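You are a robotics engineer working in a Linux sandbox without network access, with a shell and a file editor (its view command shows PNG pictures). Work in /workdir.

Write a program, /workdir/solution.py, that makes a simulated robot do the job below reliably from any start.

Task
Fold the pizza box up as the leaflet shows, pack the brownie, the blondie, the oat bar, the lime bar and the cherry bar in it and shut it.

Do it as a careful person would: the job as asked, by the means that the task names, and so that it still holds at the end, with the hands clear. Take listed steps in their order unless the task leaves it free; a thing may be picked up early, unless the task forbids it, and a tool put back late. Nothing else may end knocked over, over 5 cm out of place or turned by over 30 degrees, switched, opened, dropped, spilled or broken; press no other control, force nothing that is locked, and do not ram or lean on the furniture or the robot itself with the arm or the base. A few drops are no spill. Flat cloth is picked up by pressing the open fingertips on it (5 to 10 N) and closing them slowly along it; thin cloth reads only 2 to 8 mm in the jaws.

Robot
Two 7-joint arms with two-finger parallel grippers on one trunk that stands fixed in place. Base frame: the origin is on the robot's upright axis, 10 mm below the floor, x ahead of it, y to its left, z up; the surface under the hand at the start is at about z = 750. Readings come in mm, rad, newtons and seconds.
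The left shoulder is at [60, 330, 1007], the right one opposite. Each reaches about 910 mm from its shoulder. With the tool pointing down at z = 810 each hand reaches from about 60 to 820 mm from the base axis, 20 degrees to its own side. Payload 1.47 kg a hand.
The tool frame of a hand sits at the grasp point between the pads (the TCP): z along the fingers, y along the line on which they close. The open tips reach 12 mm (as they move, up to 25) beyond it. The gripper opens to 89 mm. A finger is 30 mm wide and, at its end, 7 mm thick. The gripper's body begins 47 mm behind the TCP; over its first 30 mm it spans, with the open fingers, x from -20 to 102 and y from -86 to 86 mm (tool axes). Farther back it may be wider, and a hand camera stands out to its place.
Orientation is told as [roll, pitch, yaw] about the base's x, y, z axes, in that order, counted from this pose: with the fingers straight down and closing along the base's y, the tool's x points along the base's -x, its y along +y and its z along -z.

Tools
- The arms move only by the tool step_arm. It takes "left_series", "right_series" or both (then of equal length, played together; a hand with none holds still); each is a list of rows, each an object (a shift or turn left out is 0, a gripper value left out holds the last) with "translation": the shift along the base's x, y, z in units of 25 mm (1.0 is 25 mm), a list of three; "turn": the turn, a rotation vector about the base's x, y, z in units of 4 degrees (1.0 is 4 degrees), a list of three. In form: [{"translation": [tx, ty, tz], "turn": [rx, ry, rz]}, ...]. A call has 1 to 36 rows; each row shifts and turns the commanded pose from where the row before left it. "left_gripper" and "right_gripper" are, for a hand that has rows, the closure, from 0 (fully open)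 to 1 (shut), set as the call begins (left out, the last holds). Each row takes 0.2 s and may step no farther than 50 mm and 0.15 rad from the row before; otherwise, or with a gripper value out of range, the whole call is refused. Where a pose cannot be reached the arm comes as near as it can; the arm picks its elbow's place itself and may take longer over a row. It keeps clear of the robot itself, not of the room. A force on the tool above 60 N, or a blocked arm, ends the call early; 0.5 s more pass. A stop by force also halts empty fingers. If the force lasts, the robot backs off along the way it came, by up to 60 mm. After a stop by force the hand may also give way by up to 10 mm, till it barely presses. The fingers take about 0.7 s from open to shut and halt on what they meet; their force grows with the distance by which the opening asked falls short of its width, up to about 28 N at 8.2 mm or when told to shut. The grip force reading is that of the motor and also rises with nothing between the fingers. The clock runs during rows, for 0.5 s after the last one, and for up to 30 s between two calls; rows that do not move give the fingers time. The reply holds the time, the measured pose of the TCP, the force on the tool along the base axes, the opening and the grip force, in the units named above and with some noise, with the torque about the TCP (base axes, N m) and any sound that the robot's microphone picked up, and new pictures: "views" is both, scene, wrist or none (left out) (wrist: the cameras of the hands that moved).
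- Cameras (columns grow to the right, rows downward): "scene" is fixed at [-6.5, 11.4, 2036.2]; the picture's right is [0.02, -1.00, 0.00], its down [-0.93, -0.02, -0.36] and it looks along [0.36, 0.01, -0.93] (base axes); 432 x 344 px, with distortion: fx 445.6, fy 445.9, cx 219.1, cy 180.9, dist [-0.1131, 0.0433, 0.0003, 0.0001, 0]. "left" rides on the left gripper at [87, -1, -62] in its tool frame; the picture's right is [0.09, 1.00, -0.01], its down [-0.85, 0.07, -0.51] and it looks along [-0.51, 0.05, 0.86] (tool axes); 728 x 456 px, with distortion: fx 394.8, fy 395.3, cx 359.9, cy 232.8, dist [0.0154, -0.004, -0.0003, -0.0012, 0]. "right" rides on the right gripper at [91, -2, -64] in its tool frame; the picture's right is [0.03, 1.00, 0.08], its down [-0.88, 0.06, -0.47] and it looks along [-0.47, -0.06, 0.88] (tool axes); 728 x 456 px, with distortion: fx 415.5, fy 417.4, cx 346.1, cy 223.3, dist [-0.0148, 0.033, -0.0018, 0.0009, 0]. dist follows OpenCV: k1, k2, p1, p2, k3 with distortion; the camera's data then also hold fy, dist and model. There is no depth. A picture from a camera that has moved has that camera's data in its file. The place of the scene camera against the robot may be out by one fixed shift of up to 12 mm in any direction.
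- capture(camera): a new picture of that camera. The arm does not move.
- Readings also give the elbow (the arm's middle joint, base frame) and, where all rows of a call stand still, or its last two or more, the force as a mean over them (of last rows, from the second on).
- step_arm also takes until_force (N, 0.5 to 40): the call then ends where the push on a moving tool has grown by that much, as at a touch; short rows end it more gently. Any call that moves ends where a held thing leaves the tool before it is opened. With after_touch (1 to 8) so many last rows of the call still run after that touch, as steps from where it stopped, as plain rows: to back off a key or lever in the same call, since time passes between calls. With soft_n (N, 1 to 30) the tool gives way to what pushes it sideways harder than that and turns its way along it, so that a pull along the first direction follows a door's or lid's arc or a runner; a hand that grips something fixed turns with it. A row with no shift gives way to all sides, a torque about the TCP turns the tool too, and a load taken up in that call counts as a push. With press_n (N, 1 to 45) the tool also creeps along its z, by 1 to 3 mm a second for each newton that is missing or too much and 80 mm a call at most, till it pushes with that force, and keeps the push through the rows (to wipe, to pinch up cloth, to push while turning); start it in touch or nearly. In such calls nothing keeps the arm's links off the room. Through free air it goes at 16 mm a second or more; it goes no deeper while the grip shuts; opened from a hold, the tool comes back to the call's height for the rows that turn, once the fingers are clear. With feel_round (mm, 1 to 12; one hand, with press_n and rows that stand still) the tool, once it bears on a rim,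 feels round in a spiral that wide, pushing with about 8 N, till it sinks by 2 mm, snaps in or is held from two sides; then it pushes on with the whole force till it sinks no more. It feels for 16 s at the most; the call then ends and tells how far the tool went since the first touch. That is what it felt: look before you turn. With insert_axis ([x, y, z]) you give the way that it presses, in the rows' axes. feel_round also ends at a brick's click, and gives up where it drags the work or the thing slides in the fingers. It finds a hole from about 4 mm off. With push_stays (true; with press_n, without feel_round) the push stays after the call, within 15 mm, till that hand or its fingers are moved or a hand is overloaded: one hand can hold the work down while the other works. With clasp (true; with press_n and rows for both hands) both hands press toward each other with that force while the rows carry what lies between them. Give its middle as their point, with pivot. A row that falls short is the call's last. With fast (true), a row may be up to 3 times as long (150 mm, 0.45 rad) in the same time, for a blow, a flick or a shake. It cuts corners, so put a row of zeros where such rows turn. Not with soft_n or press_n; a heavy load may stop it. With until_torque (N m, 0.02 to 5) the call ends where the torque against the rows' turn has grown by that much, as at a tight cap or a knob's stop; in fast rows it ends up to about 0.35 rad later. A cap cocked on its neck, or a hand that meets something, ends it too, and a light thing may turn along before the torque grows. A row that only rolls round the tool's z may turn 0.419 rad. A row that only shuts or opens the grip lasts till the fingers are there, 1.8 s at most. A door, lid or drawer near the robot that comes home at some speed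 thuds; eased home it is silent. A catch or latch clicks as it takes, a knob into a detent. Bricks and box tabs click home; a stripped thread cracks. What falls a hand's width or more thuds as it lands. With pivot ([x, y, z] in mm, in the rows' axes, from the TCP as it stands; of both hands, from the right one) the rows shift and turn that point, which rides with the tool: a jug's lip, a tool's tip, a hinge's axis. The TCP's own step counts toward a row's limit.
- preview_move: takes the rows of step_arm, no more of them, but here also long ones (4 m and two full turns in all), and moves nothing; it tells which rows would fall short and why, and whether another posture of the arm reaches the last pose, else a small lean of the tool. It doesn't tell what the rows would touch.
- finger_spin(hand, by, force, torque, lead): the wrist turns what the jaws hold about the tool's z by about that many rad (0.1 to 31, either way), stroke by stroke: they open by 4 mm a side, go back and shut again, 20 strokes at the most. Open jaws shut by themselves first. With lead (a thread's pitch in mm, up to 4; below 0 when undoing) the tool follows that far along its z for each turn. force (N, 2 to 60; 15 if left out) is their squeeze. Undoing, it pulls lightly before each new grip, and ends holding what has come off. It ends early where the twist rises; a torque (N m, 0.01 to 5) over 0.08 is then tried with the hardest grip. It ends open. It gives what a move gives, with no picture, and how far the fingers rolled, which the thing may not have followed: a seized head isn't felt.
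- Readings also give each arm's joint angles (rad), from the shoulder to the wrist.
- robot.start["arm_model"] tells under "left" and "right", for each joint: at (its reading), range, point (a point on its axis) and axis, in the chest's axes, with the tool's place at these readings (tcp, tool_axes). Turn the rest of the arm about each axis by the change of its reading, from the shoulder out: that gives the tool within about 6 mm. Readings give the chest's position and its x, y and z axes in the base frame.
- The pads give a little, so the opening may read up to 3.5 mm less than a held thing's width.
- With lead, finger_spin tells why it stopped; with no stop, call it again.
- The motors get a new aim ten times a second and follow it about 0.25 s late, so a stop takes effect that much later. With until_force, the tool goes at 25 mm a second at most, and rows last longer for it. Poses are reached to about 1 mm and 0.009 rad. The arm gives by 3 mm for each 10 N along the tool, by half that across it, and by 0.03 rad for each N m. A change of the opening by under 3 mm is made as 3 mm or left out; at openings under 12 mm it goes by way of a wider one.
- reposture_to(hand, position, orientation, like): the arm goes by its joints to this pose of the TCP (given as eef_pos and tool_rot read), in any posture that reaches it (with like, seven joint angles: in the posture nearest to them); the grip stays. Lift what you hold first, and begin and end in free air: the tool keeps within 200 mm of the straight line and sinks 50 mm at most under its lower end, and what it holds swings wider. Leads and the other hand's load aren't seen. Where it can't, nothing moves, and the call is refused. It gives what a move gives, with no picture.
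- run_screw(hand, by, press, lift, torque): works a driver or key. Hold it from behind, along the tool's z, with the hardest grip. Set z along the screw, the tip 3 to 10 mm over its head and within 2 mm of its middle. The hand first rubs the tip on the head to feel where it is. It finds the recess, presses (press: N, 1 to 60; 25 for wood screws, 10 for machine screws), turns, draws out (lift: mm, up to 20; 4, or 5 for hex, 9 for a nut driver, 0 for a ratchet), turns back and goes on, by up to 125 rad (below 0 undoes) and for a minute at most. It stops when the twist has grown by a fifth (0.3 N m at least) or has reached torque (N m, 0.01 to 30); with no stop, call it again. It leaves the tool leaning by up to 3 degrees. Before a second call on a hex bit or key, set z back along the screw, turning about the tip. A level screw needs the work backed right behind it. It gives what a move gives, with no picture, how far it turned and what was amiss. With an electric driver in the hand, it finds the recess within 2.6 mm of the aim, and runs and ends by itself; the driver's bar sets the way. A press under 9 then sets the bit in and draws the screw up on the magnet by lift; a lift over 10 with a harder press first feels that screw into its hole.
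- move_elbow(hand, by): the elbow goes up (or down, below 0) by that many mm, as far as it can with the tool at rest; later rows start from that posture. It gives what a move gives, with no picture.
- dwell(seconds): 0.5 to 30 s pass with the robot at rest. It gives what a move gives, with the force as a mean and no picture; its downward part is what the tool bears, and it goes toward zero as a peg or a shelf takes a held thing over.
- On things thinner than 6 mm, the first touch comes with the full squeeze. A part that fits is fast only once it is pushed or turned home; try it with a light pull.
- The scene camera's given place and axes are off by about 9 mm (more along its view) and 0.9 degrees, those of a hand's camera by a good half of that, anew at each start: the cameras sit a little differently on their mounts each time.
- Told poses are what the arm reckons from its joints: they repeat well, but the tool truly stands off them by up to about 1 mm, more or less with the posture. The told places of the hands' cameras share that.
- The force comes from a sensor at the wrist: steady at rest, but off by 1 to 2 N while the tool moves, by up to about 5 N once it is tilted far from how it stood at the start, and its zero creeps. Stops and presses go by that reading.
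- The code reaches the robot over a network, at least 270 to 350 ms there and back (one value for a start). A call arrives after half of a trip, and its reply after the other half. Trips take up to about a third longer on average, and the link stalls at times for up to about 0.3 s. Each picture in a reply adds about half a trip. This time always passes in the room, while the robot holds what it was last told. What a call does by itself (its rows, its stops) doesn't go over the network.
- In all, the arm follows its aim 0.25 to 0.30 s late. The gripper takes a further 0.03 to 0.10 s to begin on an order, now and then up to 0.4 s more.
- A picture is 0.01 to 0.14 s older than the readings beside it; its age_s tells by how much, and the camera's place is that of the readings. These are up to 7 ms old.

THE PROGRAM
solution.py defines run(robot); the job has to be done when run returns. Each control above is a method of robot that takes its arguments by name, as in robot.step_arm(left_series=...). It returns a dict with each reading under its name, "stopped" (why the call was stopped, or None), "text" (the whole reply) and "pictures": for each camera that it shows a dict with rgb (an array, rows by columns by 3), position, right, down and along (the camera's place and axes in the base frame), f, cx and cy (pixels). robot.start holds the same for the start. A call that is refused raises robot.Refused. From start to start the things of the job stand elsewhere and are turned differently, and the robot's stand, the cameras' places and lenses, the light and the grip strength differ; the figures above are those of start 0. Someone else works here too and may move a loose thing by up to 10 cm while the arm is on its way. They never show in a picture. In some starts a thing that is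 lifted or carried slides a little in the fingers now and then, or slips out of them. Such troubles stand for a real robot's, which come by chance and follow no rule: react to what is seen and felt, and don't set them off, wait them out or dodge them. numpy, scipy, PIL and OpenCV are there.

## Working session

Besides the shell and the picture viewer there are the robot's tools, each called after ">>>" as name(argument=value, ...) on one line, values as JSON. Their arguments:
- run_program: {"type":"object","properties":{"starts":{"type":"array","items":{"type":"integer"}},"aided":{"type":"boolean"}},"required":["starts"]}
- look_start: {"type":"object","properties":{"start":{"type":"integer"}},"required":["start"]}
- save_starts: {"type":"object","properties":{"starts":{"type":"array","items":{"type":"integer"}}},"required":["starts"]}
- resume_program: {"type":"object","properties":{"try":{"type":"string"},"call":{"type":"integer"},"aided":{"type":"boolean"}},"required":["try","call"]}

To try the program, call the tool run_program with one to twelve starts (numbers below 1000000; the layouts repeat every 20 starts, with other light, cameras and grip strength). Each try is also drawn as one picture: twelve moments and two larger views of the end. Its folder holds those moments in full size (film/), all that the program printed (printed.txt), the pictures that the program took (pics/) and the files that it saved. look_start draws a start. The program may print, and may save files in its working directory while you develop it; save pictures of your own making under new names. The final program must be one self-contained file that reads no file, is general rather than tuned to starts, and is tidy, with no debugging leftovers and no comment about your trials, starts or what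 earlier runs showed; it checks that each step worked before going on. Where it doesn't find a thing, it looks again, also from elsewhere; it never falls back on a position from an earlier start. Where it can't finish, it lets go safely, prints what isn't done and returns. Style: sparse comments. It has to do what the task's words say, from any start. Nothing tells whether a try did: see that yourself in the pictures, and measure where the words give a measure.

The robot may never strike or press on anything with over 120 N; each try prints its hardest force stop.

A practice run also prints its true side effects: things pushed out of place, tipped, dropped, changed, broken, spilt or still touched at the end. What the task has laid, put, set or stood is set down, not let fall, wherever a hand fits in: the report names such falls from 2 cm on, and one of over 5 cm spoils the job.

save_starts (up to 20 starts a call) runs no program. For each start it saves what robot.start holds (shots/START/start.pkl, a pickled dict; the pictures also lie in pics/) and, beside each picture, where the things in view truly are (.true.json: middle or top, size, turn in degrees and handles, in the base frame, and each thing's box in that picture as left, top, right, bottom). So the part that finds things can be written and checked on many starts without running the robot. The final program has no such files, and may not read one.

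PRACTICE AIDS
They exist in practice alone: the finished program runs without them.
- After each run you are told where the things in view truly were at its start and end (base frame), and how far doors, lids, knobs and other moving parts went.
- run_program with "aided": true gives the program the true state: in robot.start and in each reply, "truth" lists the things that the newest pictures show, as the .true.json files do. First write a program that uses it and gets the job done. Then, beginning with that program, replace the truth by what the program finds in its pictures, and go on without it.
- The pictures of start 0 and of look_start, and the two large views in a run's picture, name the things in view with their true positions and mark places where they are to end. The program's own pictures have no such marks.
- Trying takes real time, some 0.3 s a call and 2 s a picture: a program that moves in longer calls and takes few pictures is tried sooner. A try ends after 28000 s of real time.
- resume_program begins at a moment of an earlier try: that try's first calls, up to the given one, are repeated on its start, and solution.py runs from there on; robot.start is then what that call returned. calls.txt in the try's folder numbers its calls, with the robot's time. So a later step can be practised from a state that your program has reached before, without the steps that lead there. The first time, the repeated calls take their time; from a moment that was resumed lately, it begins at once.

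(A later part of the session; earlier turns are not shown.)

```bash
cd /workdir && cat dev/core.py && cat dev/dbg.py && cat dev/exp.py && cat dev/mk.sh && ls runs
```

```text
import cv2
import numpy as np
from scipy.optimize import least_squares
from scipy.spatial.transform import Rotation

HANDS = ('left', 'right')
DOWN = np.diag([-1.0, 1.0, -1.0])
FULL_OPEN = 88.8
JOINT_GIVE = np.array([0.56, 0.95, 1.57, 1.41, 0.75, 1.03, 1.0]) * 1e-6  # rad per N mm


def vec(*a):
    return np.array(a, float)


def sind(a):
    return np.sin(np.radians(a))


def cosd(a):
    return np.cos(np.radians(a))


def turn(v):
    """Rotation matrix of a rotation vector in degrees."""
    return Rotation.from_rotvec(v, degrees=True).as_matrix()


def wrap(a, period=360.0):
    return (a + period / 2) % period - period / 2


# A pose is [x, y, z, lean_x, lean_y, yaw]: the TCP, where the tool's top leans to, and its unwrapped yaw.
def axes_of(pose):
    return turn([-pose[4], pose[3], 0]) @ turn([0, 0, pose[5]]) @ DOWN


def tip_reach(opening):
    return np.sqrt(55.0 ** 2 - (opening / 2 - 8.9) ** 2) - 30.1


class Failure(Exception):
    pass


class Frame:
    """Table frame at a thing; with mirror -1 its y axis is flipped."""

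    def __init__(self, x, y, z, yaw, mirror=1):
        self.origin, self.yaw, self.mirror = vec(x, y, z), yaw, mirror
        self.axes = turn([0, 0, yaw]) @ np.diag([1.0, mirror, 1.0])

    def world(self, p):
        return np.asarray(p, float) @ self.axes.T + self.origin

    def local(self, p):
        return (np.asarray(p, float) - self.origin) @ self.axes

    def pose(self, p, yaw=0.0, lean=(0, 0), opening=0.0, off=(0, 0)):
        """Pose that puts a fingertip point at p; off is that point's offset, in this frame, for an upright tool."""
        lean = self.axes[:2, :2] @ lean
        arm = turn([-lean[1], lean[0], 0]) @ self.axes @ vec(*off, -tip_reach(opening))
        return vec(*(self.world(p) - arm), *lean, self.yaw + self.mirror * yaw)


class Arms:
    def __init__(self, robot):
        self.robot = robot
        self.last = robot.start
        self.aim = {h: self.measured(h) for h in HANDS}

    def measured(self, hand):
        m = Rotation.from_euler('xyz', self.last[hand + '_tool_rot']).as_matrix()
        up = m[:, 2]
        lean = up[:2] / max(np.hypot(*up[:2]), 1e-9) * np.degrees(np.arctan2(np.hypot(*up[:2]), up[2]))
        flat = turn([lean[1], -lean[0], 0]) @ m
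        middle = 140 if hand == 'left' else -140
        yaw = middle + wrap(np.degrees(np.arctan2(flat[1, 0], flat[0, 0])) - middle)
        return vec(*self.last[hand + '_eef_pos'], *lean, yaw)

    def force(self, hand):
        return vec(*self.last[hand + '_wrist_force'])

    def opening(self, hand):
        return self.last[hand + '_opening']

    def tip(self, hand):
        pose = self.measured(hand)
        return pose[:3] + axes_of(pose)[:, 2] * tip_reach(self.opening(hand))

    def give(self, hand, force):
        """How far a force on the fingertips moves the hand off its aim, as a pose difference."""
        model = self.robot.start['arm_model'][hand]
        spin, shift, points, axes = np.eye(3), np.zeros(3), [], []
        for point, axis, at, now in zip(model['point'], model['axis'], model['at'], self.last[hand + '_joint angles']):
            points.append(spin @ point + shift)
            axes.append(spin @ axis)
            joint = turn(axes[-1] * np.degrees(now - at))
            spin, shift = joint @ spin, joint @ (shift - points[-1]) + points[-1]
        jacobian = np.hstack([np.cross(axes, spin @ model['tcp'] + shift - points), axes]).T
        load = np.r_[force, np.cross(axes_of(self.aim[hand])[:, 2] * 22, force)]
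        d = jacobian @ (JOINT_GIVE * (load @ jacobian)) + load * vec(0.18, 0.18, 0.24, 3e-5, 3e-5, 3e-5)
        return vec(*d[:3], *np.degrees([d[4], -d[3], d[5]]))

    def play(self, paths, openings=None, **options):
        """Runs equally long lists of poses, one row each. Returns why it stopped, or None."""
        count = len(next(iter(paths.values())))
        for first in range(0, count, 36):
            args = dict(options)
            for hand, path in paths.items():
                rows = []
                for pose in path[first:first + 36]:
                    spin = Rotation.from_matrix(axes_of(pose) @ axes_of(self.aim[hand]).T).as_rotvec(degrees=True)
                    rows.append({'translation': ((pose[:3] - self.aim[hand][:3]) / 25).tolist(),
                                 'turn': (spin / 4).tolist()})
                    self.aim[hand] = pose
                args[hand + '_series'] = rows
                if openings and openings.get(hand) is not None:
                    args[hand + '_gripper'] = float(np.clip(1 - openings[hand] / FULL_OPEN, 0, 1))
            self.last = self.robot.step_arm(**args)
            if self.last['stopped'] or 'press_n' in options:
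                self.aim.update({h: self.measured(h) for h in paths})
            if self.last['stopped']:
                break
        return self.last['stopped']

    def line(self, hand, poses, step=40.0, degrees=7.5):
        path, here = [], self.aim[hand]
        for pose in poses:
            d = pose - here
            n = max(1, int(np.ceil(max(np.linalg.norm(d[:3]) / step, np.linalg.norm(d[3:]) / degrees))))
            path += [here + d * i / n for i in range(1, n + 1)]
            here = pose
        return path

    def move(self, hand, *poses, step=40.0, opening=None, **options):
        return self.play({hand: self.line(hand, poses, step)}, {hand: opening}, **options)

    def shift(self, hand, by, **options):
        return self.move(hand, self.aim[hand] + vec(*by, 0, 0, 0), **options)

    def rest(self, hand, rows=2, opening=None, **options):
        return self.play({hand: [self.aim[hand]] * rows}, {hand: opening}, **options)

    def both(self, *stations, step=40.0, openings=None, **options):
        """Moves both hands in step through stations, each a dict of poses."""
        paths, here = {h: [] for h in stations[0]}, dict(self.aim)
        for station in stations:
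            d = {h: station[h] - here[h] for h in paths}
            n = max(1, *(int(np.ceil(max(np.linalg.norm(v[:3]) / step, np.linalg.norm(v[3:]) / 7.5))) for v in d.values()))
            for h in paths:
                paths[h] += [here[h] + d[h] * i / n for i in range(1, n + 1)]
            here = station
        return self.play(paths, openings, **options)


np.set_printoptions(precision=1, suppress=True, linewidth=200)
PIV = {'back wall': (0, 91.5), 'front wall': (0, -91.5), 'left side': (-86.5, 0), 'right side': (86.5, 0)}
PIV2 = {'lid': (0, 139.7), 'lid flap': (0, 313), 'left lid wing': (-81.7, 226.5), 'right lid wing': (81.7, 226.5)}
SHORT = {'left side': 'Ls', 'right side': 'Rs', 'left front ear': 'Lfe', 'right front ear': 'Rfe', 'left back ear': 'Lbe', 'right back ear': 'Rbe', 'front wall': 'fw', 'wall top': 'wt',
         'inner wall': 'iw', 'back wall': 'bw', 'lid': 'lid', 'left lid wing': 'Lw', 'right lid wing': 'Rw', 'lid flap': 'fl'}

def truth(robot, cams=('scene',)):
    T = {}
    for c in cams:
        for t in robot.capture(camera=c).get('truth') or []: T[t['name']] = t
    return T

def angles(T):
    return ' '.join('%s=%.1f' % (s, T['pizza box ' + n]['now']) for n, s in SHORT.items() if 'pizza box ' + n in T and abs(T['pizza box ' + n]['now']) > .7)

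def true_frame(T, z=None):
    A = []; B = []
    if 'pizza box' in T: A.append((0, 0)); B.append(T['pizza box']['centre'][:2])
    piv = dict(PIV)
    if abs(T.get('pizza box back wall', {}).get('now', 9)) < 2 and abs(T.get('pizza box lid', {}).get('now', 9)) < 2: piv.update(PIV2)
    for n, q in piv.items():
        if 'pizza box ' + n in T: A.append(q); B.append(T['pizza box ' + n]['pivot'][:2])
    if len(A) < 2: return None
    A = np.array(A, float); B = np.array(B, float)
    a = (A - A.mean(0)) @ [1, 1j]; b = (B - B.mean(0)) @ [1, 1j]
    w = np.angle((b * a.conj()).sum())
    c = B.mean(0) @ [1, 1j] - np.exp(1j * w) * (A.mean(0) @ [1, 1j])
    w = np.degrees(w)
    return Frame(c.real, c.imag, T['pizza box']['foot_top_z'][0] if z is None else z, wrap(w, 180), 1 if abs(w) < 90 else -1)

def log(job, tag, hand, cams=()):
    a = job.arms; F = job.box
    T = {t['name']: t for t in a.last.get('truth') or []} if a.last.get('pictures') else {}
    T.update(truth(a.robot, cams))
    ex = [l[:330] for l in a.last['text'].split('\n') if not l.startswith(('left_', 'right_', 'chest', 'time_s', 'left joints', 'right joints', 'stops so far')) and 'as much as was asked' not in l]
    G = true_frame(T, F.origin[2]) if T else None
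    print('%s t=%.0f' % (tag, a.last['time_s']), F.local(a.tip(hand)), 'F', a.force(hand) @ F.axes, 'o%.1f' % a.opening(hand), 'oth', a.force('left' if hand == 'right' else 'right') @ F.axes, angles(T),
          ('box %s %.1f' % (F.local(G.origin)[:2], G.yaw - F.yaw)) if G else '', ex or '')
    return T

def preview(a, hand, *poses):
    rows = []; here = a.aim[hand]
    for pose in poses:
        n = int(abs(pose[5] - here[5]) // 90 + 1)
        for p in [here + (pose - here) * i / n for i in range(1, n + 1)]:
            rows.append({'translation': ((p[:3] - here[:3]) / 25).tolist(), 'turn': (Rotation.from_matrix(axes_of(p) @ axes_of(here).T).as_rotvec(degrees=True) / 4).tolist()}); here = p
    return a.robot.preview_move(**{hand + '_series': rows})


class Job:
    def __init__(self, robot, z=None):
        self.arms = Arms(robot)
        self.box = true_frame(truth(robot, ('scene',) if z is None else ('scene', 'left', 'right')), z)
        self.A, self.B = ('right', 'left') if self.box.mirror > 0 else ('left', 'right')

    def relocate(self):
        self.box = true_frame(truth(self.arms.robot, ('scene', 'left', 'right')), self.box.origin[2]) or self.box

    def hold(self, hand, x, y, force, opening=40, lean=15):
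        a, F = self.arms, self.box
        s = 1 if hand == self.B else -1
        P = lambda z: F.pose((x, y, z), 270 * s, (0, lean * s), opening)
        a.move(hand, P(90), P(14), opening=opening)
        a.move(hand, P(0), step=2, until_force=3)
        a.rest(hand, 7, press_n=force, insert_axis=[0, 0, -1], push_stays=True)

    def pair(self, x, z, lean=0, y=0):
        F = self.box
        return {self.A: F.pose((-x, y, z), 0, (-lean, 0), 0, (15, 0)), self.B: F.pose((x, y, z), 180, (lean, 0), 0, (-15, 0))}

    def press(self, hand, x, y, force, opening=0, lean=12):
        a, F = self.arms, self.box
        s = 1 if hand == self.B else -1
        P = lambda z: F.pose((x, y, z), 270 * s, (0, lean * s), opening, (0, 15 * s))
        a.move(hand, P(90), P(10), opening=opening)
        a.move(hand, P(3) - a.give(hand, vec(0, 0, force)), step=4)

    def ear_pose(self, s, end, e, z=22, r=38):
        n = vec(s * cosd(e), end * sind(e))
        p = vec(s * 88, end * 88) + r * vec(-s * sind(e), end * cosd(e)) + n * (1.5 + np.abs(n) @ (6, 15))
        return self.box.pose((*p, z), 270 * end)

    def ears(self, hand, end):
        a = self.arms
        for s in (-1, 1):
            E = lambda e, z=22: self.ear_pose(s, end, e, z)
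            a.move(hand, E(-60, 75), E(-60), opening=0)
            a.move(hand, *[E(e) for e in range(-45, 166, 15)])
            a.move(hand, E(140), E(110), E(80), E(60), E(60, 75))

    def up(self, hand, z=90):
        a = self.arms
        a.shift(hand, (0, 0, z - self.box.local(a.tip(hand))[2]))
#!/bin/bash
# usage: mk.sh files... <<< run body
cd /workdir; (for f in "$@"; do cat dev/$f.py; done; echo; echo; cat) > solution.py; python3 -m py_compile solution.py
002_start0
003_start6
004_start6
005_start6
006_start6
007_start6
008_start6
009_start6
010_start6
011_start6
012_start6
013_start6
014_start6
015_start6
016_start6
017_start6
018_start6
019_start6
020_start6
021_start6
022_start6
023_start6
024_start6
025_start6
026_start6
027_start6
028_start6
029_start6
030_start6
031_start6
032_start6
033_start6
034_start6
035_start6
```

```bash
cd /workdir && for r in 022 023 025 029 031 032 033 035; do echo "=== $r"; sed -n '/^def run/,$p' runs/${r}_start6/solution.py; done
```

```text
=== 022
def run(robot):
    j = Job(robot); a = j.arms; A, B = j.A, j.B; F = j.box
    a.both(j.pair(139, 150), j.pair(139, 10), openings={A: 0, B: 0})
    off = {h: a.aim[h] - a.measured(h) for h in HANDS}; print(off)
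    def arc(t, n, down=0, lean=0):
        S = j.pair(86.5 + 48 * cosd(t) + 1.5 * sind(t), 1.5 + 48 * sind(t) - 1.5 * cosd(t), lean)
        f = 3.5 * min(1, t / 9)
        return {h: S[h] + off[h] - a.give(h, F.axes @ vec(s * (n * cosd(t) + f * sind(t)), 0, n * sind(t) - f * cosd(t) + down)) for h, s in ((A, -1), (B, 1))}
    a.both({h: p + off[h] for h, p in j.pair(138, -1).items()})
    a.both(arc(0, 0, 3), arc(0, 8, 3), arc(0, 18, 3), arc(0, 28, 2), views='wrist'); log(j, 'in', A); log(j, 'in', B)
    for ts in ((0, 3, 6), (9, 12), (15, 18), (22, 26), (31, 36)):
        a.both(*[arc(t, 28) for t in ts], views='wrist'); log(j, 'up%d' % ts[-1], A); log(j, 'up', B)
    a.both(j.pair(142, 20), step=6, views='wrist'); log(j, 'rel', A)
=== 023
def run(robot):
    j = Job(robot); a = j.arms; A, B = j.A, j.B; F = j.box
    a.both(j.pair(139, 150), j.pair(139, 10), openings={A: 0, B: 0})
    off = {h: a.aim[h] - a.measured(h) for h in HANDS}
    O = lambda S: {h: p + off[h] for h, p in S.items()}
    def arc(t, n, down=0, lean=0):
        S = j.pair(86.5 + 48 * cosd(t) + 1.5 * sind(t), 1.5 + 48 * sind(t) - 1.5 * cosd(t), lean)
        f = 3.5 * min(1, t / 9)
        return {h: S[h] + off[h] - a.give(h, F.axes @ vec(s * (n * cosd(t) + f * sind(t)), 0, n * sind(t) - f * cosd(t) + down)) for h, s in ((A, -1), (B, 1))}
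    a.both(O(j.pair(138, -1)))
    a.both(arc(0, 0, 3, -2), arc(0, 8, 3, -2), arc(0, 18, 3, -2), arc(0, 28, 2, -2), *[arc(t, 28, 0, -2) for t in range(0, 43, 6)], views='wrist'); log(j, 'up', A); log(j, 'up', B)
    a.both(arc(42, 10), O(j.pair(126, 30)), O(j.pair(137, 20)), O(j.pair(137, 5)), step=8, views='wrist'); log(j, 'rel', A)
    def face(t, r=38, lean=0):
        if t < 90: return O(j.pair(86.5 + 48 * cosd(t) + 1.5 * sind(t) - 2, min(48 * sind(t) - 10, r), lean))
        return O(j.pair(86.5 + r * cosd(t) + 1.5 * sind(t) - 2 * sind(t), 1.5 + r * sind(t) - 1.5 * cosd(t) + 2 * cosd(t), lean))
    a.both(*[face(t) for t in (20, 30, 40, 50, 60, 75, 90)], views='wrist'); log(j, '90', A); log(j, '90', B)
    a.both(*[face(t, 38, (t - 90) / 5) for t in (105, 120, 135)], views='wrist'); log(j, '135', A); log(j, '135', B)
    a.both(*[face(t, 38, 8) for t in (145, 155)], views='wrist'); log(j, '155', A); log(j, '155', B)
    a.both(*[face(t, 38, 8) for t in (165, 172)], views='both'); log(j, '172', A); log(j, '172', B)
    a.both(*[face(t, 38, 8) for t in (150, 130, 110, 90, 70)], views='both'); log(j, 'rel', A)
    a.both(j.pair(120, 110), views='both'); log(j, 'end', A)
=== 025
def run(robot):
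    j = Job(robot, 733); a = j.arms; A, B = j.A, j.B; F = j.box
    a.both({A: F.pose((-130, -120, 110), -270), B: F.pose((60, 200, 110), 270)})
    j.press(B, 0, 200, 15)
    j.ears(A, -1)
    j.press(A, 0, -170, 15); j.up(B)
    j.ears(B, 1)
    j.up(A)
    a.move(A, F.pose((0, -199, 60), -270, (0, 0), 0, (0, 15)), opening=0)
    j.press(B, 0, 65, 45); log(j, 'hold', B, ('scene', A, B))
=== 029
def run(robot):
    j = Job(robot, 733); a = j.arms; A, B = j.A, j.B; F = j.box
    a.shift(B, (0, 0, 50)); a.aim[B] = a.measured(B)
    j.press(B, 0, 65, 42)
    for s in (-1, 1):
        S = lambda x, z: F.pose((s * x, -70, z), -270, (0, 0), 0, (-s * 6, 0))
        a.move(A, S(112, 85), S(112, 34), S(85, 34), S(105, 34), S(105, 85), step=20)
    P = lambda y, z, lean=0: F.pose((0, y, z), -270, (0, lean), 0, (0, 15))
    a.move(A, P(-199, 85), P(-199, 8)); a.aim[A] = a.measured(A)
    a.move(A, P(-198, -1))
    def arc(t, n, down=0):
        f = 3 * min(1, t / 9); L = 54
        return P(-139.5 - L * cosd(t) - 1.5 * sind(t), 1.5 + L * sind(t) - 1.5 * cosd(t), 2) - a.give(A, F.axes @ vec(0, -(n * cosd(t) + f * sind(t)), n * sind(t) - f * cosd(t) + down))
    a.move(A, arc(0, 0, 3), arc(0, 8, 3), arc(0, 15, 3), arc(0, 21, 2)); log(j, 'in', A)
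    a.move(A, *[arc(t, 21) for t in range(0, 49, 8)], views='wrist'); log(j, 'up', A)
    a.move(A, arc(48, 8), P(-188, 34), P(-200, 20), step=8, views='wrist'); log(j, 'rel', A)
    w = 24
    Q = lambda y, z, lean=0, o=w / 2 + 6: F.pose((0, y, z), -180, (0, -lean), w, (0, o))
    a.move(A, P(-203, 30), Q(-203, 30), Q(-197, 3), opening=w, views='wrist'); log(j, 'ready', A)
    for ts in ((8, 14, 22, 30), (40, 50, 60), (70, 80, 88)):
        a.move(A, *[Q(-91.5 - 94 * cosd(t), 94 * sind(t) - 9, min(t, 60) / 4) for t in ts], views='wrist'); log(j, 'raise%d' % ts[-1], A)
=== 031
def run(robot):
    j = Job(robot, 733); a = j.arms; A, B = j.A, j.B; F = j.box
    w = 52
    def Q(y, z, lean=0, spin=0, w=w, x=15):
        # the leading corner of the far finger
        o = turn([0, 0, spin])[:2, :2] @ vec(w / 2 + 5, 15)
        return F.pose((x, y, z), -270 + spin, (0, -lean), w, o)
    a.move(A, Q(-203, 20, x=31), Q(-201, 2, x=31), opening=w, views='wrist'); log(j, 'ready', A)
    for ts in ((6, 10, 16, 22, 30), (40, 50, 60), (70, 80, 90)):
        a.move(A, *[Q(-91.5 - 94 * cosd(t), 94 * sind(t) - 7, x=31) for t in ts], views='wrist'); log(j, 'raise%d' % ts[-1], A)
    C = lambda p, r=38: (-90 + r * sind(p) - 1.5 * cosd(p), 56 + r * cosd(p) + 1.5 * sind(p))
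    a.move(A, Q(-78, 87, x=31), Q(*C(45), x=31), step=8, views='wrist'); log(j, 'psi45', A)
    a.move(A, Q(*C(55), x=31), Q(*C(65), x=31), step=8, views='wrist'); log(j, 'psi65', A)
    a.move(A, *[Q(*C(65), s / 9, s, x=31 - s / 2) for s in range(0, 91, 6)], views='wrist'); log(j, 'spun', A)
    a.move(A, *[Q(*C(p), l, 90, x=-15) for p, l in ((68, 17), (72, 24), (78, 30), (84, 30))], views='wrist'); log(j, 'lean', A)
    def S(p, lean):
        y, z = C(p, 34); w = (y + 93.5) / cosd(lean)
        return F.pose((0, y, z), -180, (0, -lean), w, (0, w / 2)), w
    for p, lean in ((88, 28), (110, 20), (130, 12), (145, 6), (158, 0)):
        pose, w = S(p, lean)
        a.move(A, pose, opening=w, step=4, views='wrist'); log(j, 'psi%d' % p, A)
        if a.force(A)[2] > 15: break
=== 032
def run(robot):
    j = Job(robot, 733); a = j.arms; A, B = j.A, j.B; F = j.box
    Q = lambda z, w: F.pose((0, -93.3, z), -180, (0, 0), w, (0, -w / 2))
    a.aim[A] = Q(25, 17.6)
    for z, w, o in ((22, 17, 14), (19, 13, 10), (16, 10, 5), (12, 10, 0)):
        a.move(A, Q(z, w), opening=o, step=1.5, views='wrist'); log(j, 'z%d' % z, A)
    a.rest(A, opening=24, views='both'); log(j, 'open', A)
    a.rest(A, opening=60, views='both'); log(j, 'open', A)
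=== 033
def run(robot):
    j = Job(robot, 733); a = j.arms; A, B = j.A, j.B; F = j.box
    Q = lambda z, w, x=0, l=0: F.pose((x, -93.3, z), -180, (l, 0), w, (0, -w / 2))
    a.aim[A] = Q(25, 17.6)
    a.move(A, Q(25, 20, 45, 8), opening=20, step=6); log(j, 'shifted', A)
    for z, w, o in ((22, 17, 14), (21, 11, 8)):
        a.move(A, Q(z, w, 45, 8), opening=o, step=1.5, views='wrist'); log(j, 'z%d' % z, A)
    a.shift(B, (0, 0, 95)); a.aim[B] = a.measured(B)
    P = lambda z: F.pose((-58, -88, z), 270, (-8, 0))
    a.move(B, P(80), P(60), views='both'); log(j, 'over', B)
    for z in (54, 50, 46, 42, 38):
        a.move(B, P(z), step=2, views='wrist'); log(j, 'press%d' % z, B)
    a.move(B, P(70), views='wrist'); log(j, 'off', B)
    a.rest(A, opening=24, views='both'); log(j, 'open', A)
=== 035
def run(robot):
    j = Job(robot, 733); a = j.arms; A, B = j.A, j.B; F = j.box
    P = lambda z: F.pose((-58, -88, z), 270, (-8, 0))
    print(a.last['left_joint angles'], a.last['right_joint angles'])
    a.move(B, P(80), P(60)); log(j, 'over', B); print(a.last['left_joint angles'])
    a.aim[B] = a.measured(B)
    P = lambda z: F.pose((-58, -88, z), 270, (-12, 10), 0, (0, 8))
    a.move(B, P(80), P(60), views='both'); log(j, 'over', B); print(a.last['left_joint angles'])
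    a.aim[B] = a.measured(B)
    for z in (52, 47, 42, 37):
        a.move(B, P(z), step=2, views='wrist'); log(j, 'press%d' % z, B)
    a.move(B, P(70), views='wrist'); log(j, 'off', B)
    a.rest(A, opening=24, views='both'); log(j, 'open', A)
```

```bash
cd /workdir && cat runs/035_start6/printed.txt | cut -c1-400; cat runs/033_start6/printed.txt | cut -c1-300; cat runs/032_start6/printed.txt | cut -c1-300; ls runs/035_start6/pics runs/035_start6; cat shots/6/pics/000_scene.true.json | head -c 6000
```

```text
[0.754, 0.216, -0.161, 2.231, 0.33, 0.648, 1.918] [0.747, 0.492, -0.339, 1.969, 0.288, 0.859, 0.216]
over t=155 [-47.2 -50.6  78.2] F [ 0.   1.  -0.1] o0.0 oth [-2.4  0.5  1.8]   ['left hand out of reach, approached as far as the arm can: row 4 (row 4: the arm would meet the other arm; short by 40.0 mm and 0.07 rad)']
[1.016, 0.337, -0.161, 2.042, 0.024, 0.67, 2.429]
over t=157 [-57.2 -95.5  62.4] F [-0.6  0.3  0.5] o0.0 oth [-1.1  0.5  0.9] Ls=87.7 Rs=87.7 Lfe=89.9 Rfe=89.9 Lbe=83.7 Rbe=82.0 fw=90.5 wt=55.0 iw=120.8 box [ 0.9 -0.4] -0.2 
[1.096, 0.375, -0.168, 2.117, -0.03, 0.393, 2.555]
press52 t=159 [-57.4 -96.7  55.9] F [-1.7  2.7  6.2] o0.0 oth [-0.6 -0.1  0.6] Ls=87.8 Rs=87.8 Lfe=89.9 Rfe=89.9 Lbe=83.7 Rbe=82.0 fw=90.5 wt=55.3 iw=120.5 box [ 0.9 -0.4] -0.2 
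press47 t=161 [-57.5 -97.4  55.8] F [-3.3  3.9 12.2] o0.0 oth [ 0.5 -0.7  0. ] Ls=87.8 Rs=87.8 Lfe=89.9 Rfe=89.9 Lbe=83.7 Rbe=82.0 fw=90.5 wt=56.2 iw=120.1 box [ 0.8 -0.9] 0.1 
press42 t=162 [-57.4 -98.2  55.7] F [-5.2  6.4 19.9] o0.0 oth [ 1.2 -2.1  0. ] Ls=87.9 Rs=87.9 Lfe=89.9 Rfe=89.9 Lbe=83.7 Rbe=82.0 fw=90.4 wt=57.5 iw=119.4 box [ 0.8 -0.9] 0.1 
press37 t=164 [-56.9 -99.4  55.5] F [-7.   8.4 27.5] o0.0 oth [ 1.4 -3.4  0. ] Ls=87.9 Rs=87.9 Lfe=89.9 Rfe=89.9 Lbe=83.7 Rbe=82.0 fw=90.4 wt=59.7 iw=118.5 box [ 0.8 -0.9] 0.1 
off t=165 [-58.  -95.6  69.4] F [-0.7  0.9 -0.2] o0.0 oth [-0.5  0.3  0. ] Ls=88.0 Rs=88.0 Lfe=89.9 Rfe=89.9 Lbe=83.7 Rbe=82.0 fw=90.4 wt=60.2 iw=118.3 box [0.3 0.6] 0.2 
open t=167 [ 45.3 -87.1  21.7] F [-0.2  1.8  1.3] o24.8 oth [-0.6  0.3  0.1] Ls=87.9 Rs=87.8 Lfe=89.5 Rfe=89.5 Lbe=83.7 Rbe=81.9 fw=88.7 wt=49.6 iw=108.7 box [ 0.9 -2.4] -0.2 
shifted t=147 [ 43.1 -81.5  25.4] F [-3.5  0.8  2.7] o21.6 oth [-2.5  0.9 43.5]   
z22 t=148 [ 43.7 -83.   24.6] F [-3.6 -0.1  5.4] o18.4 oth [-2.1  0.7 42.8] Ls=86.8 Rs=86.8 Rfe=89.9 Lbe=83.7 Rbe=82.0 fw=90.4 wt=34.3 iw=124.8 box [0.2 0.1] 0.2 
z21 t=150 [ 43.8 -86.   22.5] F [-3.8  0.5  4.1] o12.7 oth [-2.1  0.7 42.6] Ls=87.3 Rs=87.3 Rfe=89.9 Lbe=83.7 Rbe=82.0 fw=90.5 wt=48.2 iw=122.9 box [0.2 0.1] 0.2 
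over t=154 [-47.5 -52.5  78.2] F [0.  0.5 0. ] o0.0 oth [-1.9  1.1  1.3] Ls=87.6 Rs=87.6 Lfe=89.9 Rfe=89.9 Lbe=83.7 Rbe=82.0 fw=90.5 wt=54.2 iw=121.2 box [ 0.7 -0.3] -0.0 ['left hand out of reach, approached as far as the arm can: row 4 (row 4']
press54 t=156 [-47.6 -52.5  72.4] F [ 0.1  0.8 -0.2] o0.0 oth [-2.  -0.2  1.3] Ls=87.7 Rs=87.7 Lfe=89.9 Rfe=89.9 Lbe=83.7 Rbe=82.0 fw=90.5 wt=54.7 iw=120.9 box [ 1.2 -0.5] 0.1 
press50 t=157 [-47.4 -52.6  68.5] F [0.  0.4 0.3] o0.0 oth [-1.  -0.2  0.9] Ls=87.7 Rs=87.7 Lfe=89.9 Rfe=89.9 Lbe=83.7 Rbe=82.0 fw=90.5 wt=54.8 iw=120.9 box [ 1.2 -0.3] 0.1 
press46 t=159 [-47.  -52.2  64.5] F [-0.2  0.4  0.4] o0.0 oth [-0.4 -0.2  0.7] Ls=87.7 Rs=87.7 Lfe=89.9 Rfe=89.9 Lbe=83.7 Rbe=82.0 fw=90.5 wt=54.8 iw=120.8 box [ 1.2 -0.3] 0.1 
press42 t=160 [-46.9 -52.5  60.3] F [-0.1  0.5 -0.1] o0.0 oth [-0.6 -0.2  1. ] Ls=87.7 Rs=87.7 Lfe=89.9 Rfe=89.9 Lbe=83.7 Rbe=82.0 fw=90.5 wt=54.9 iw=120.8 box [ 1.2 -0.3] 0.1 
press38 t=162 [-47.1 -52.6  56. ] F [-0.2  0.5 -0.1] o0.0 oth [-0.5 -0.3  0.9] Ls=87.7 Rs=87.7 Lfe=89.9 Rfe=89.9 Lbe=83.7 Rbe=82.0 fw=90.5 wt=54.9 iw=120.8 box [ 1.2 -0.3] 0.1 
off t=163 [-47.6 -51.8  78.6] F [-0.1  0.9  0. ] o0.0 oth [-0.1 -0.2  0.4] Ls=87.8 Rs=87.7 Lfe=89.9 Rfe=89.9 Lbe=83.7 Rbe=82.0 fw=90.5 wt=55.0 iw=120.8 box [ 1.2 -0.3] 0.1 ['left hand out of reach, approached as far as the arm can: row 1 (row 1']
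open t=165 [ 46.  -86.9  21.4] F [-0.5  1.6  0.9] o24.8 oth [-0.4  0.9  0.1] Ls=87.7 Rs=87.7 Lfe=89.5 Rfe=89.5 Lbe=83.7 Rbe=81.9 fw=88.9 wt=46.1 iw=111.2 box [ 1.7 -3.3] -0.0 
z22 t=146 [  1.5 -83.5  26.4] F [-0.9 -1.2  8.5] o18.1 oth [-2.1  0.4 42.7] Ls=86.6 Lfe=89.9 Rfe=89.9 Lbe=83.7 Rbe=82.0 fw=90.4 wt=33.5 iw=123.9 box [0. 0.] 0.0 
z19 t=148 [  1.6 -85.2  23.7] F [-1.2 -1.4  9.6] o14.3 oth [-2.2  0.7 42.7] Ls=87.1 Lfe=89.9 Rfe=89.9 Lbe=83.7 Rbe=82.0 fw=90.5 wt=44.6 iw=122.9 box [0.2 0.1] 0.2 
z16 t=150 [  1.5 -87.3  20.5] F [-0.5 -1.5  8.9] o10.0 oth [-2.2  0.7 42.7] Ls=87.5 Lfe=90.0 Rfe=90.0 Lbe=83.7 Rbe=82.0 fw=90.6 wt=55.5 iw=121.7 box [0.2 0.1] 0.2 
z12 t=152 [  1.9 -87.7  19.7] F [-3.5 -3.6 17. ] o9.2 oth [-2.   0.6 42.4] Ls=87.7 Lfe=90.0 Rfe=90.0 Lbe=83.7 Rbe=82.0 fw=90.5 wt=59.1 iw=120.3 box [0.2 0.1] 0.2 
open t=154 [  1.5 -87.1  19.6] F [-0.6  2.2  1.3] o24.8 oth [-2.4  1.  42.8] Ls=87.8 Lfe=89.5 Rfe=89.5 Lbe=83.7 Rbe=82.0 fw=89.3 wt=49.0 iw=113.8 box [0.2 0.1] 0.2 
open t=157 [  2.  -88.1  23.7] F [-0.1  2.   0.7] o59.9 oth [-2.2  0.8 42.9] Ls=87.6 Lfe=89.2 Rfe=89.2 Lbe=83.7 Rbe=82.0 fw=85.9 wt=41.7 iw=96.9 box [0.2 0.1] 0.2 
runs/035_start6:
calls.txt
film
film.png
pics
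printed.txt
solution.py

runs/035_start6/pics:
106_scene.json
106_scene.png
107_left.json
107_left.png
108_right.json
108_right.png
110_left.json
110_left.png
110_scene.json
110_scene.png
111_left.json
111_left.png
112_left.json
112_left.png
113_left.json
113_left.png
114_left.json
114_left.png
115_left.json
115_left.png
117_right.json
117_right.png
117_scene.json
117_scene.png
{"time_s": 0.0, "things": [{"name": "pizza box", "centre": [460.0, -27.0, 734.0], "size": [173.0, 183.0, 3.0], "yaw": 0.0, "tilt": 0, "foot_top_z": [733.0, 736.0], "box": [178, 181, 268, 267]}, {"name": "brownie", "centre": [668.0, -16.0, 755.0], "size": [45.0, 45.0, 21.0], "yaw": -3.0, "tilt": 0, "foot_top_z": [744.0, 765.0], "box": [238, 140, 258, 161]}, {"name": "pizza box inside", "top": [460.0, -25.0, 736.0], "size": [146.0, 146.0], "yaw": 0.0}, {"name": "blondie", "centre": [692.0, -168.0, 755.0], "size": [44.0, 44.0, 22.0], "yaw": 16.0, "tilt": 0, "foot_top_z": [744.0, 766.0], "box": [294, 154, 312, 172]}, {"name": "oat bar", "centre": [666.0, 146.0, 755.0], "size": [44.0, 44.0, 22.0], "yaw": 142.0, "tilt": 0, "foot_top_z": [744.0, 766.0], "box": [184, 121, 204, 141]}, {"name": "lime bar", "centre": [681.0, 62.0, 756.0], "size": [44.0, 44.0, 24.0], "yaw": 172.0, "tilt": 0, "foot_top_z": [744.0, 768.0], "box": [214, 126, 234, 148]}, {"name": "cherry bar", "centre": [694.0, -77.0, 756.0], "size": [44.0, 44.0, 24.0], "yaw": 20.0, "tilt": 0, "foot_top_z": [744.0, 768.0], "box": [264, 141, 281, 160]}, {"name": "pizza box right lid wing", "centre": [563.0, 202.0, 734.0], "handles": [[576.0, 212.0, 734.0]], "moves": "turns", "axis": [-0.01, -1.0, 0.0], "pivot": [544.0, 199.0, 734.0], "now": 0.0, "shut_open": [90.0, 0.0], "box": [134, 144, 186, 174]}, {"name": "pizza box lid", "centre": [462.0, 199.0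, 734.0], "moves": "turns", "axis": [1.0, -0.01, 0.0], "pivot": [461.0, 113.0, 734.0], "now": 0.0, "shut_open": [90.0, 0.0], "box": [103, 153, 187, 230]}, {"name": "pizza box right back ear", "centre": [572.0, 87.0, 734.0], "handles": [[568.0, 108.0, 734.0]], "moves": "turns", "axis": [1.0, -0.01, 0.0], "pivot": [572.0, 60.0, 734.0], "now": 0.0, "shut_open": [90.0, 0.0], "box": [188, 162, 212, 180]}, {"name": "pizza box back wall", "centre": [461.0, 89.0, 734.0], "moves": "turns", "axis": [1.0, -0.01, 0.0], "pivot": [461.0, 65.0, 734.0], "now": -0.0, "shut_open": [90.0, 0.0], "box": [160, 174, 204, 238]}, {"name": "pizza box lid flap", "centre": [463.0, 305.0, 734.0], "handles": [[463.0, 318.0, 734.0]], "moves": "turns", "axis": [1.0, -0.01, 0.0], "pivot": [463.0, 286.0, 734.0], "now": 0.0, "shut_open": [90.0, 0.0], "box": [93, 154, 130, 202]}, {"name": "pizza box left lid wing", "centre": [362.0, 203.0, 734.0], "handles": [[348.0, 214.0, 734.0]], "moves": "turns", "axis": [0.01, 1.0, 0.0], "pivot": [380.0, 200.0, 734.0], "now": 0.0, "shut_open": [90.0, 0.0], "box": [103, 205, 159, 236]}, {"name": "pizza box inner wall", "centre": [459.0, -197.0, 734.0], "handles": [[459.0, -213.0, 734.0]], "moves": "turns", "axis": [-1.0, 0.01, 0.0], "pivot": [459.0, -173.0, 734.0], "now": 0.0, "shut_open": [90.0, 0.0], "box": [265, 215, 303, 280]}, {"name": "pizza box left back ear", "centre": [351.0, 89.0, 734.0], "handles": [[361.0, 109.0, 734.0]], "moves": "turns", "axis": [1.0, -0.01, 0.0], "pivot": [350.0, 62.0, 734.0], "now": 0.0, "shut_open": [90.0, 0.0], "box": [153, 231, 179, 255]}, {"name": "pizza box wall top", "centre": [459.0, -170.0, 734.0], "moves": "turns", "axis": [-1.0, 0.01, 0.0], "pivot": [459.0, -167.0, 734.0], "now": -0.0, "shut_open": [90.0, 0.0], "box": [262, 213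, 287, 274]}]}
```

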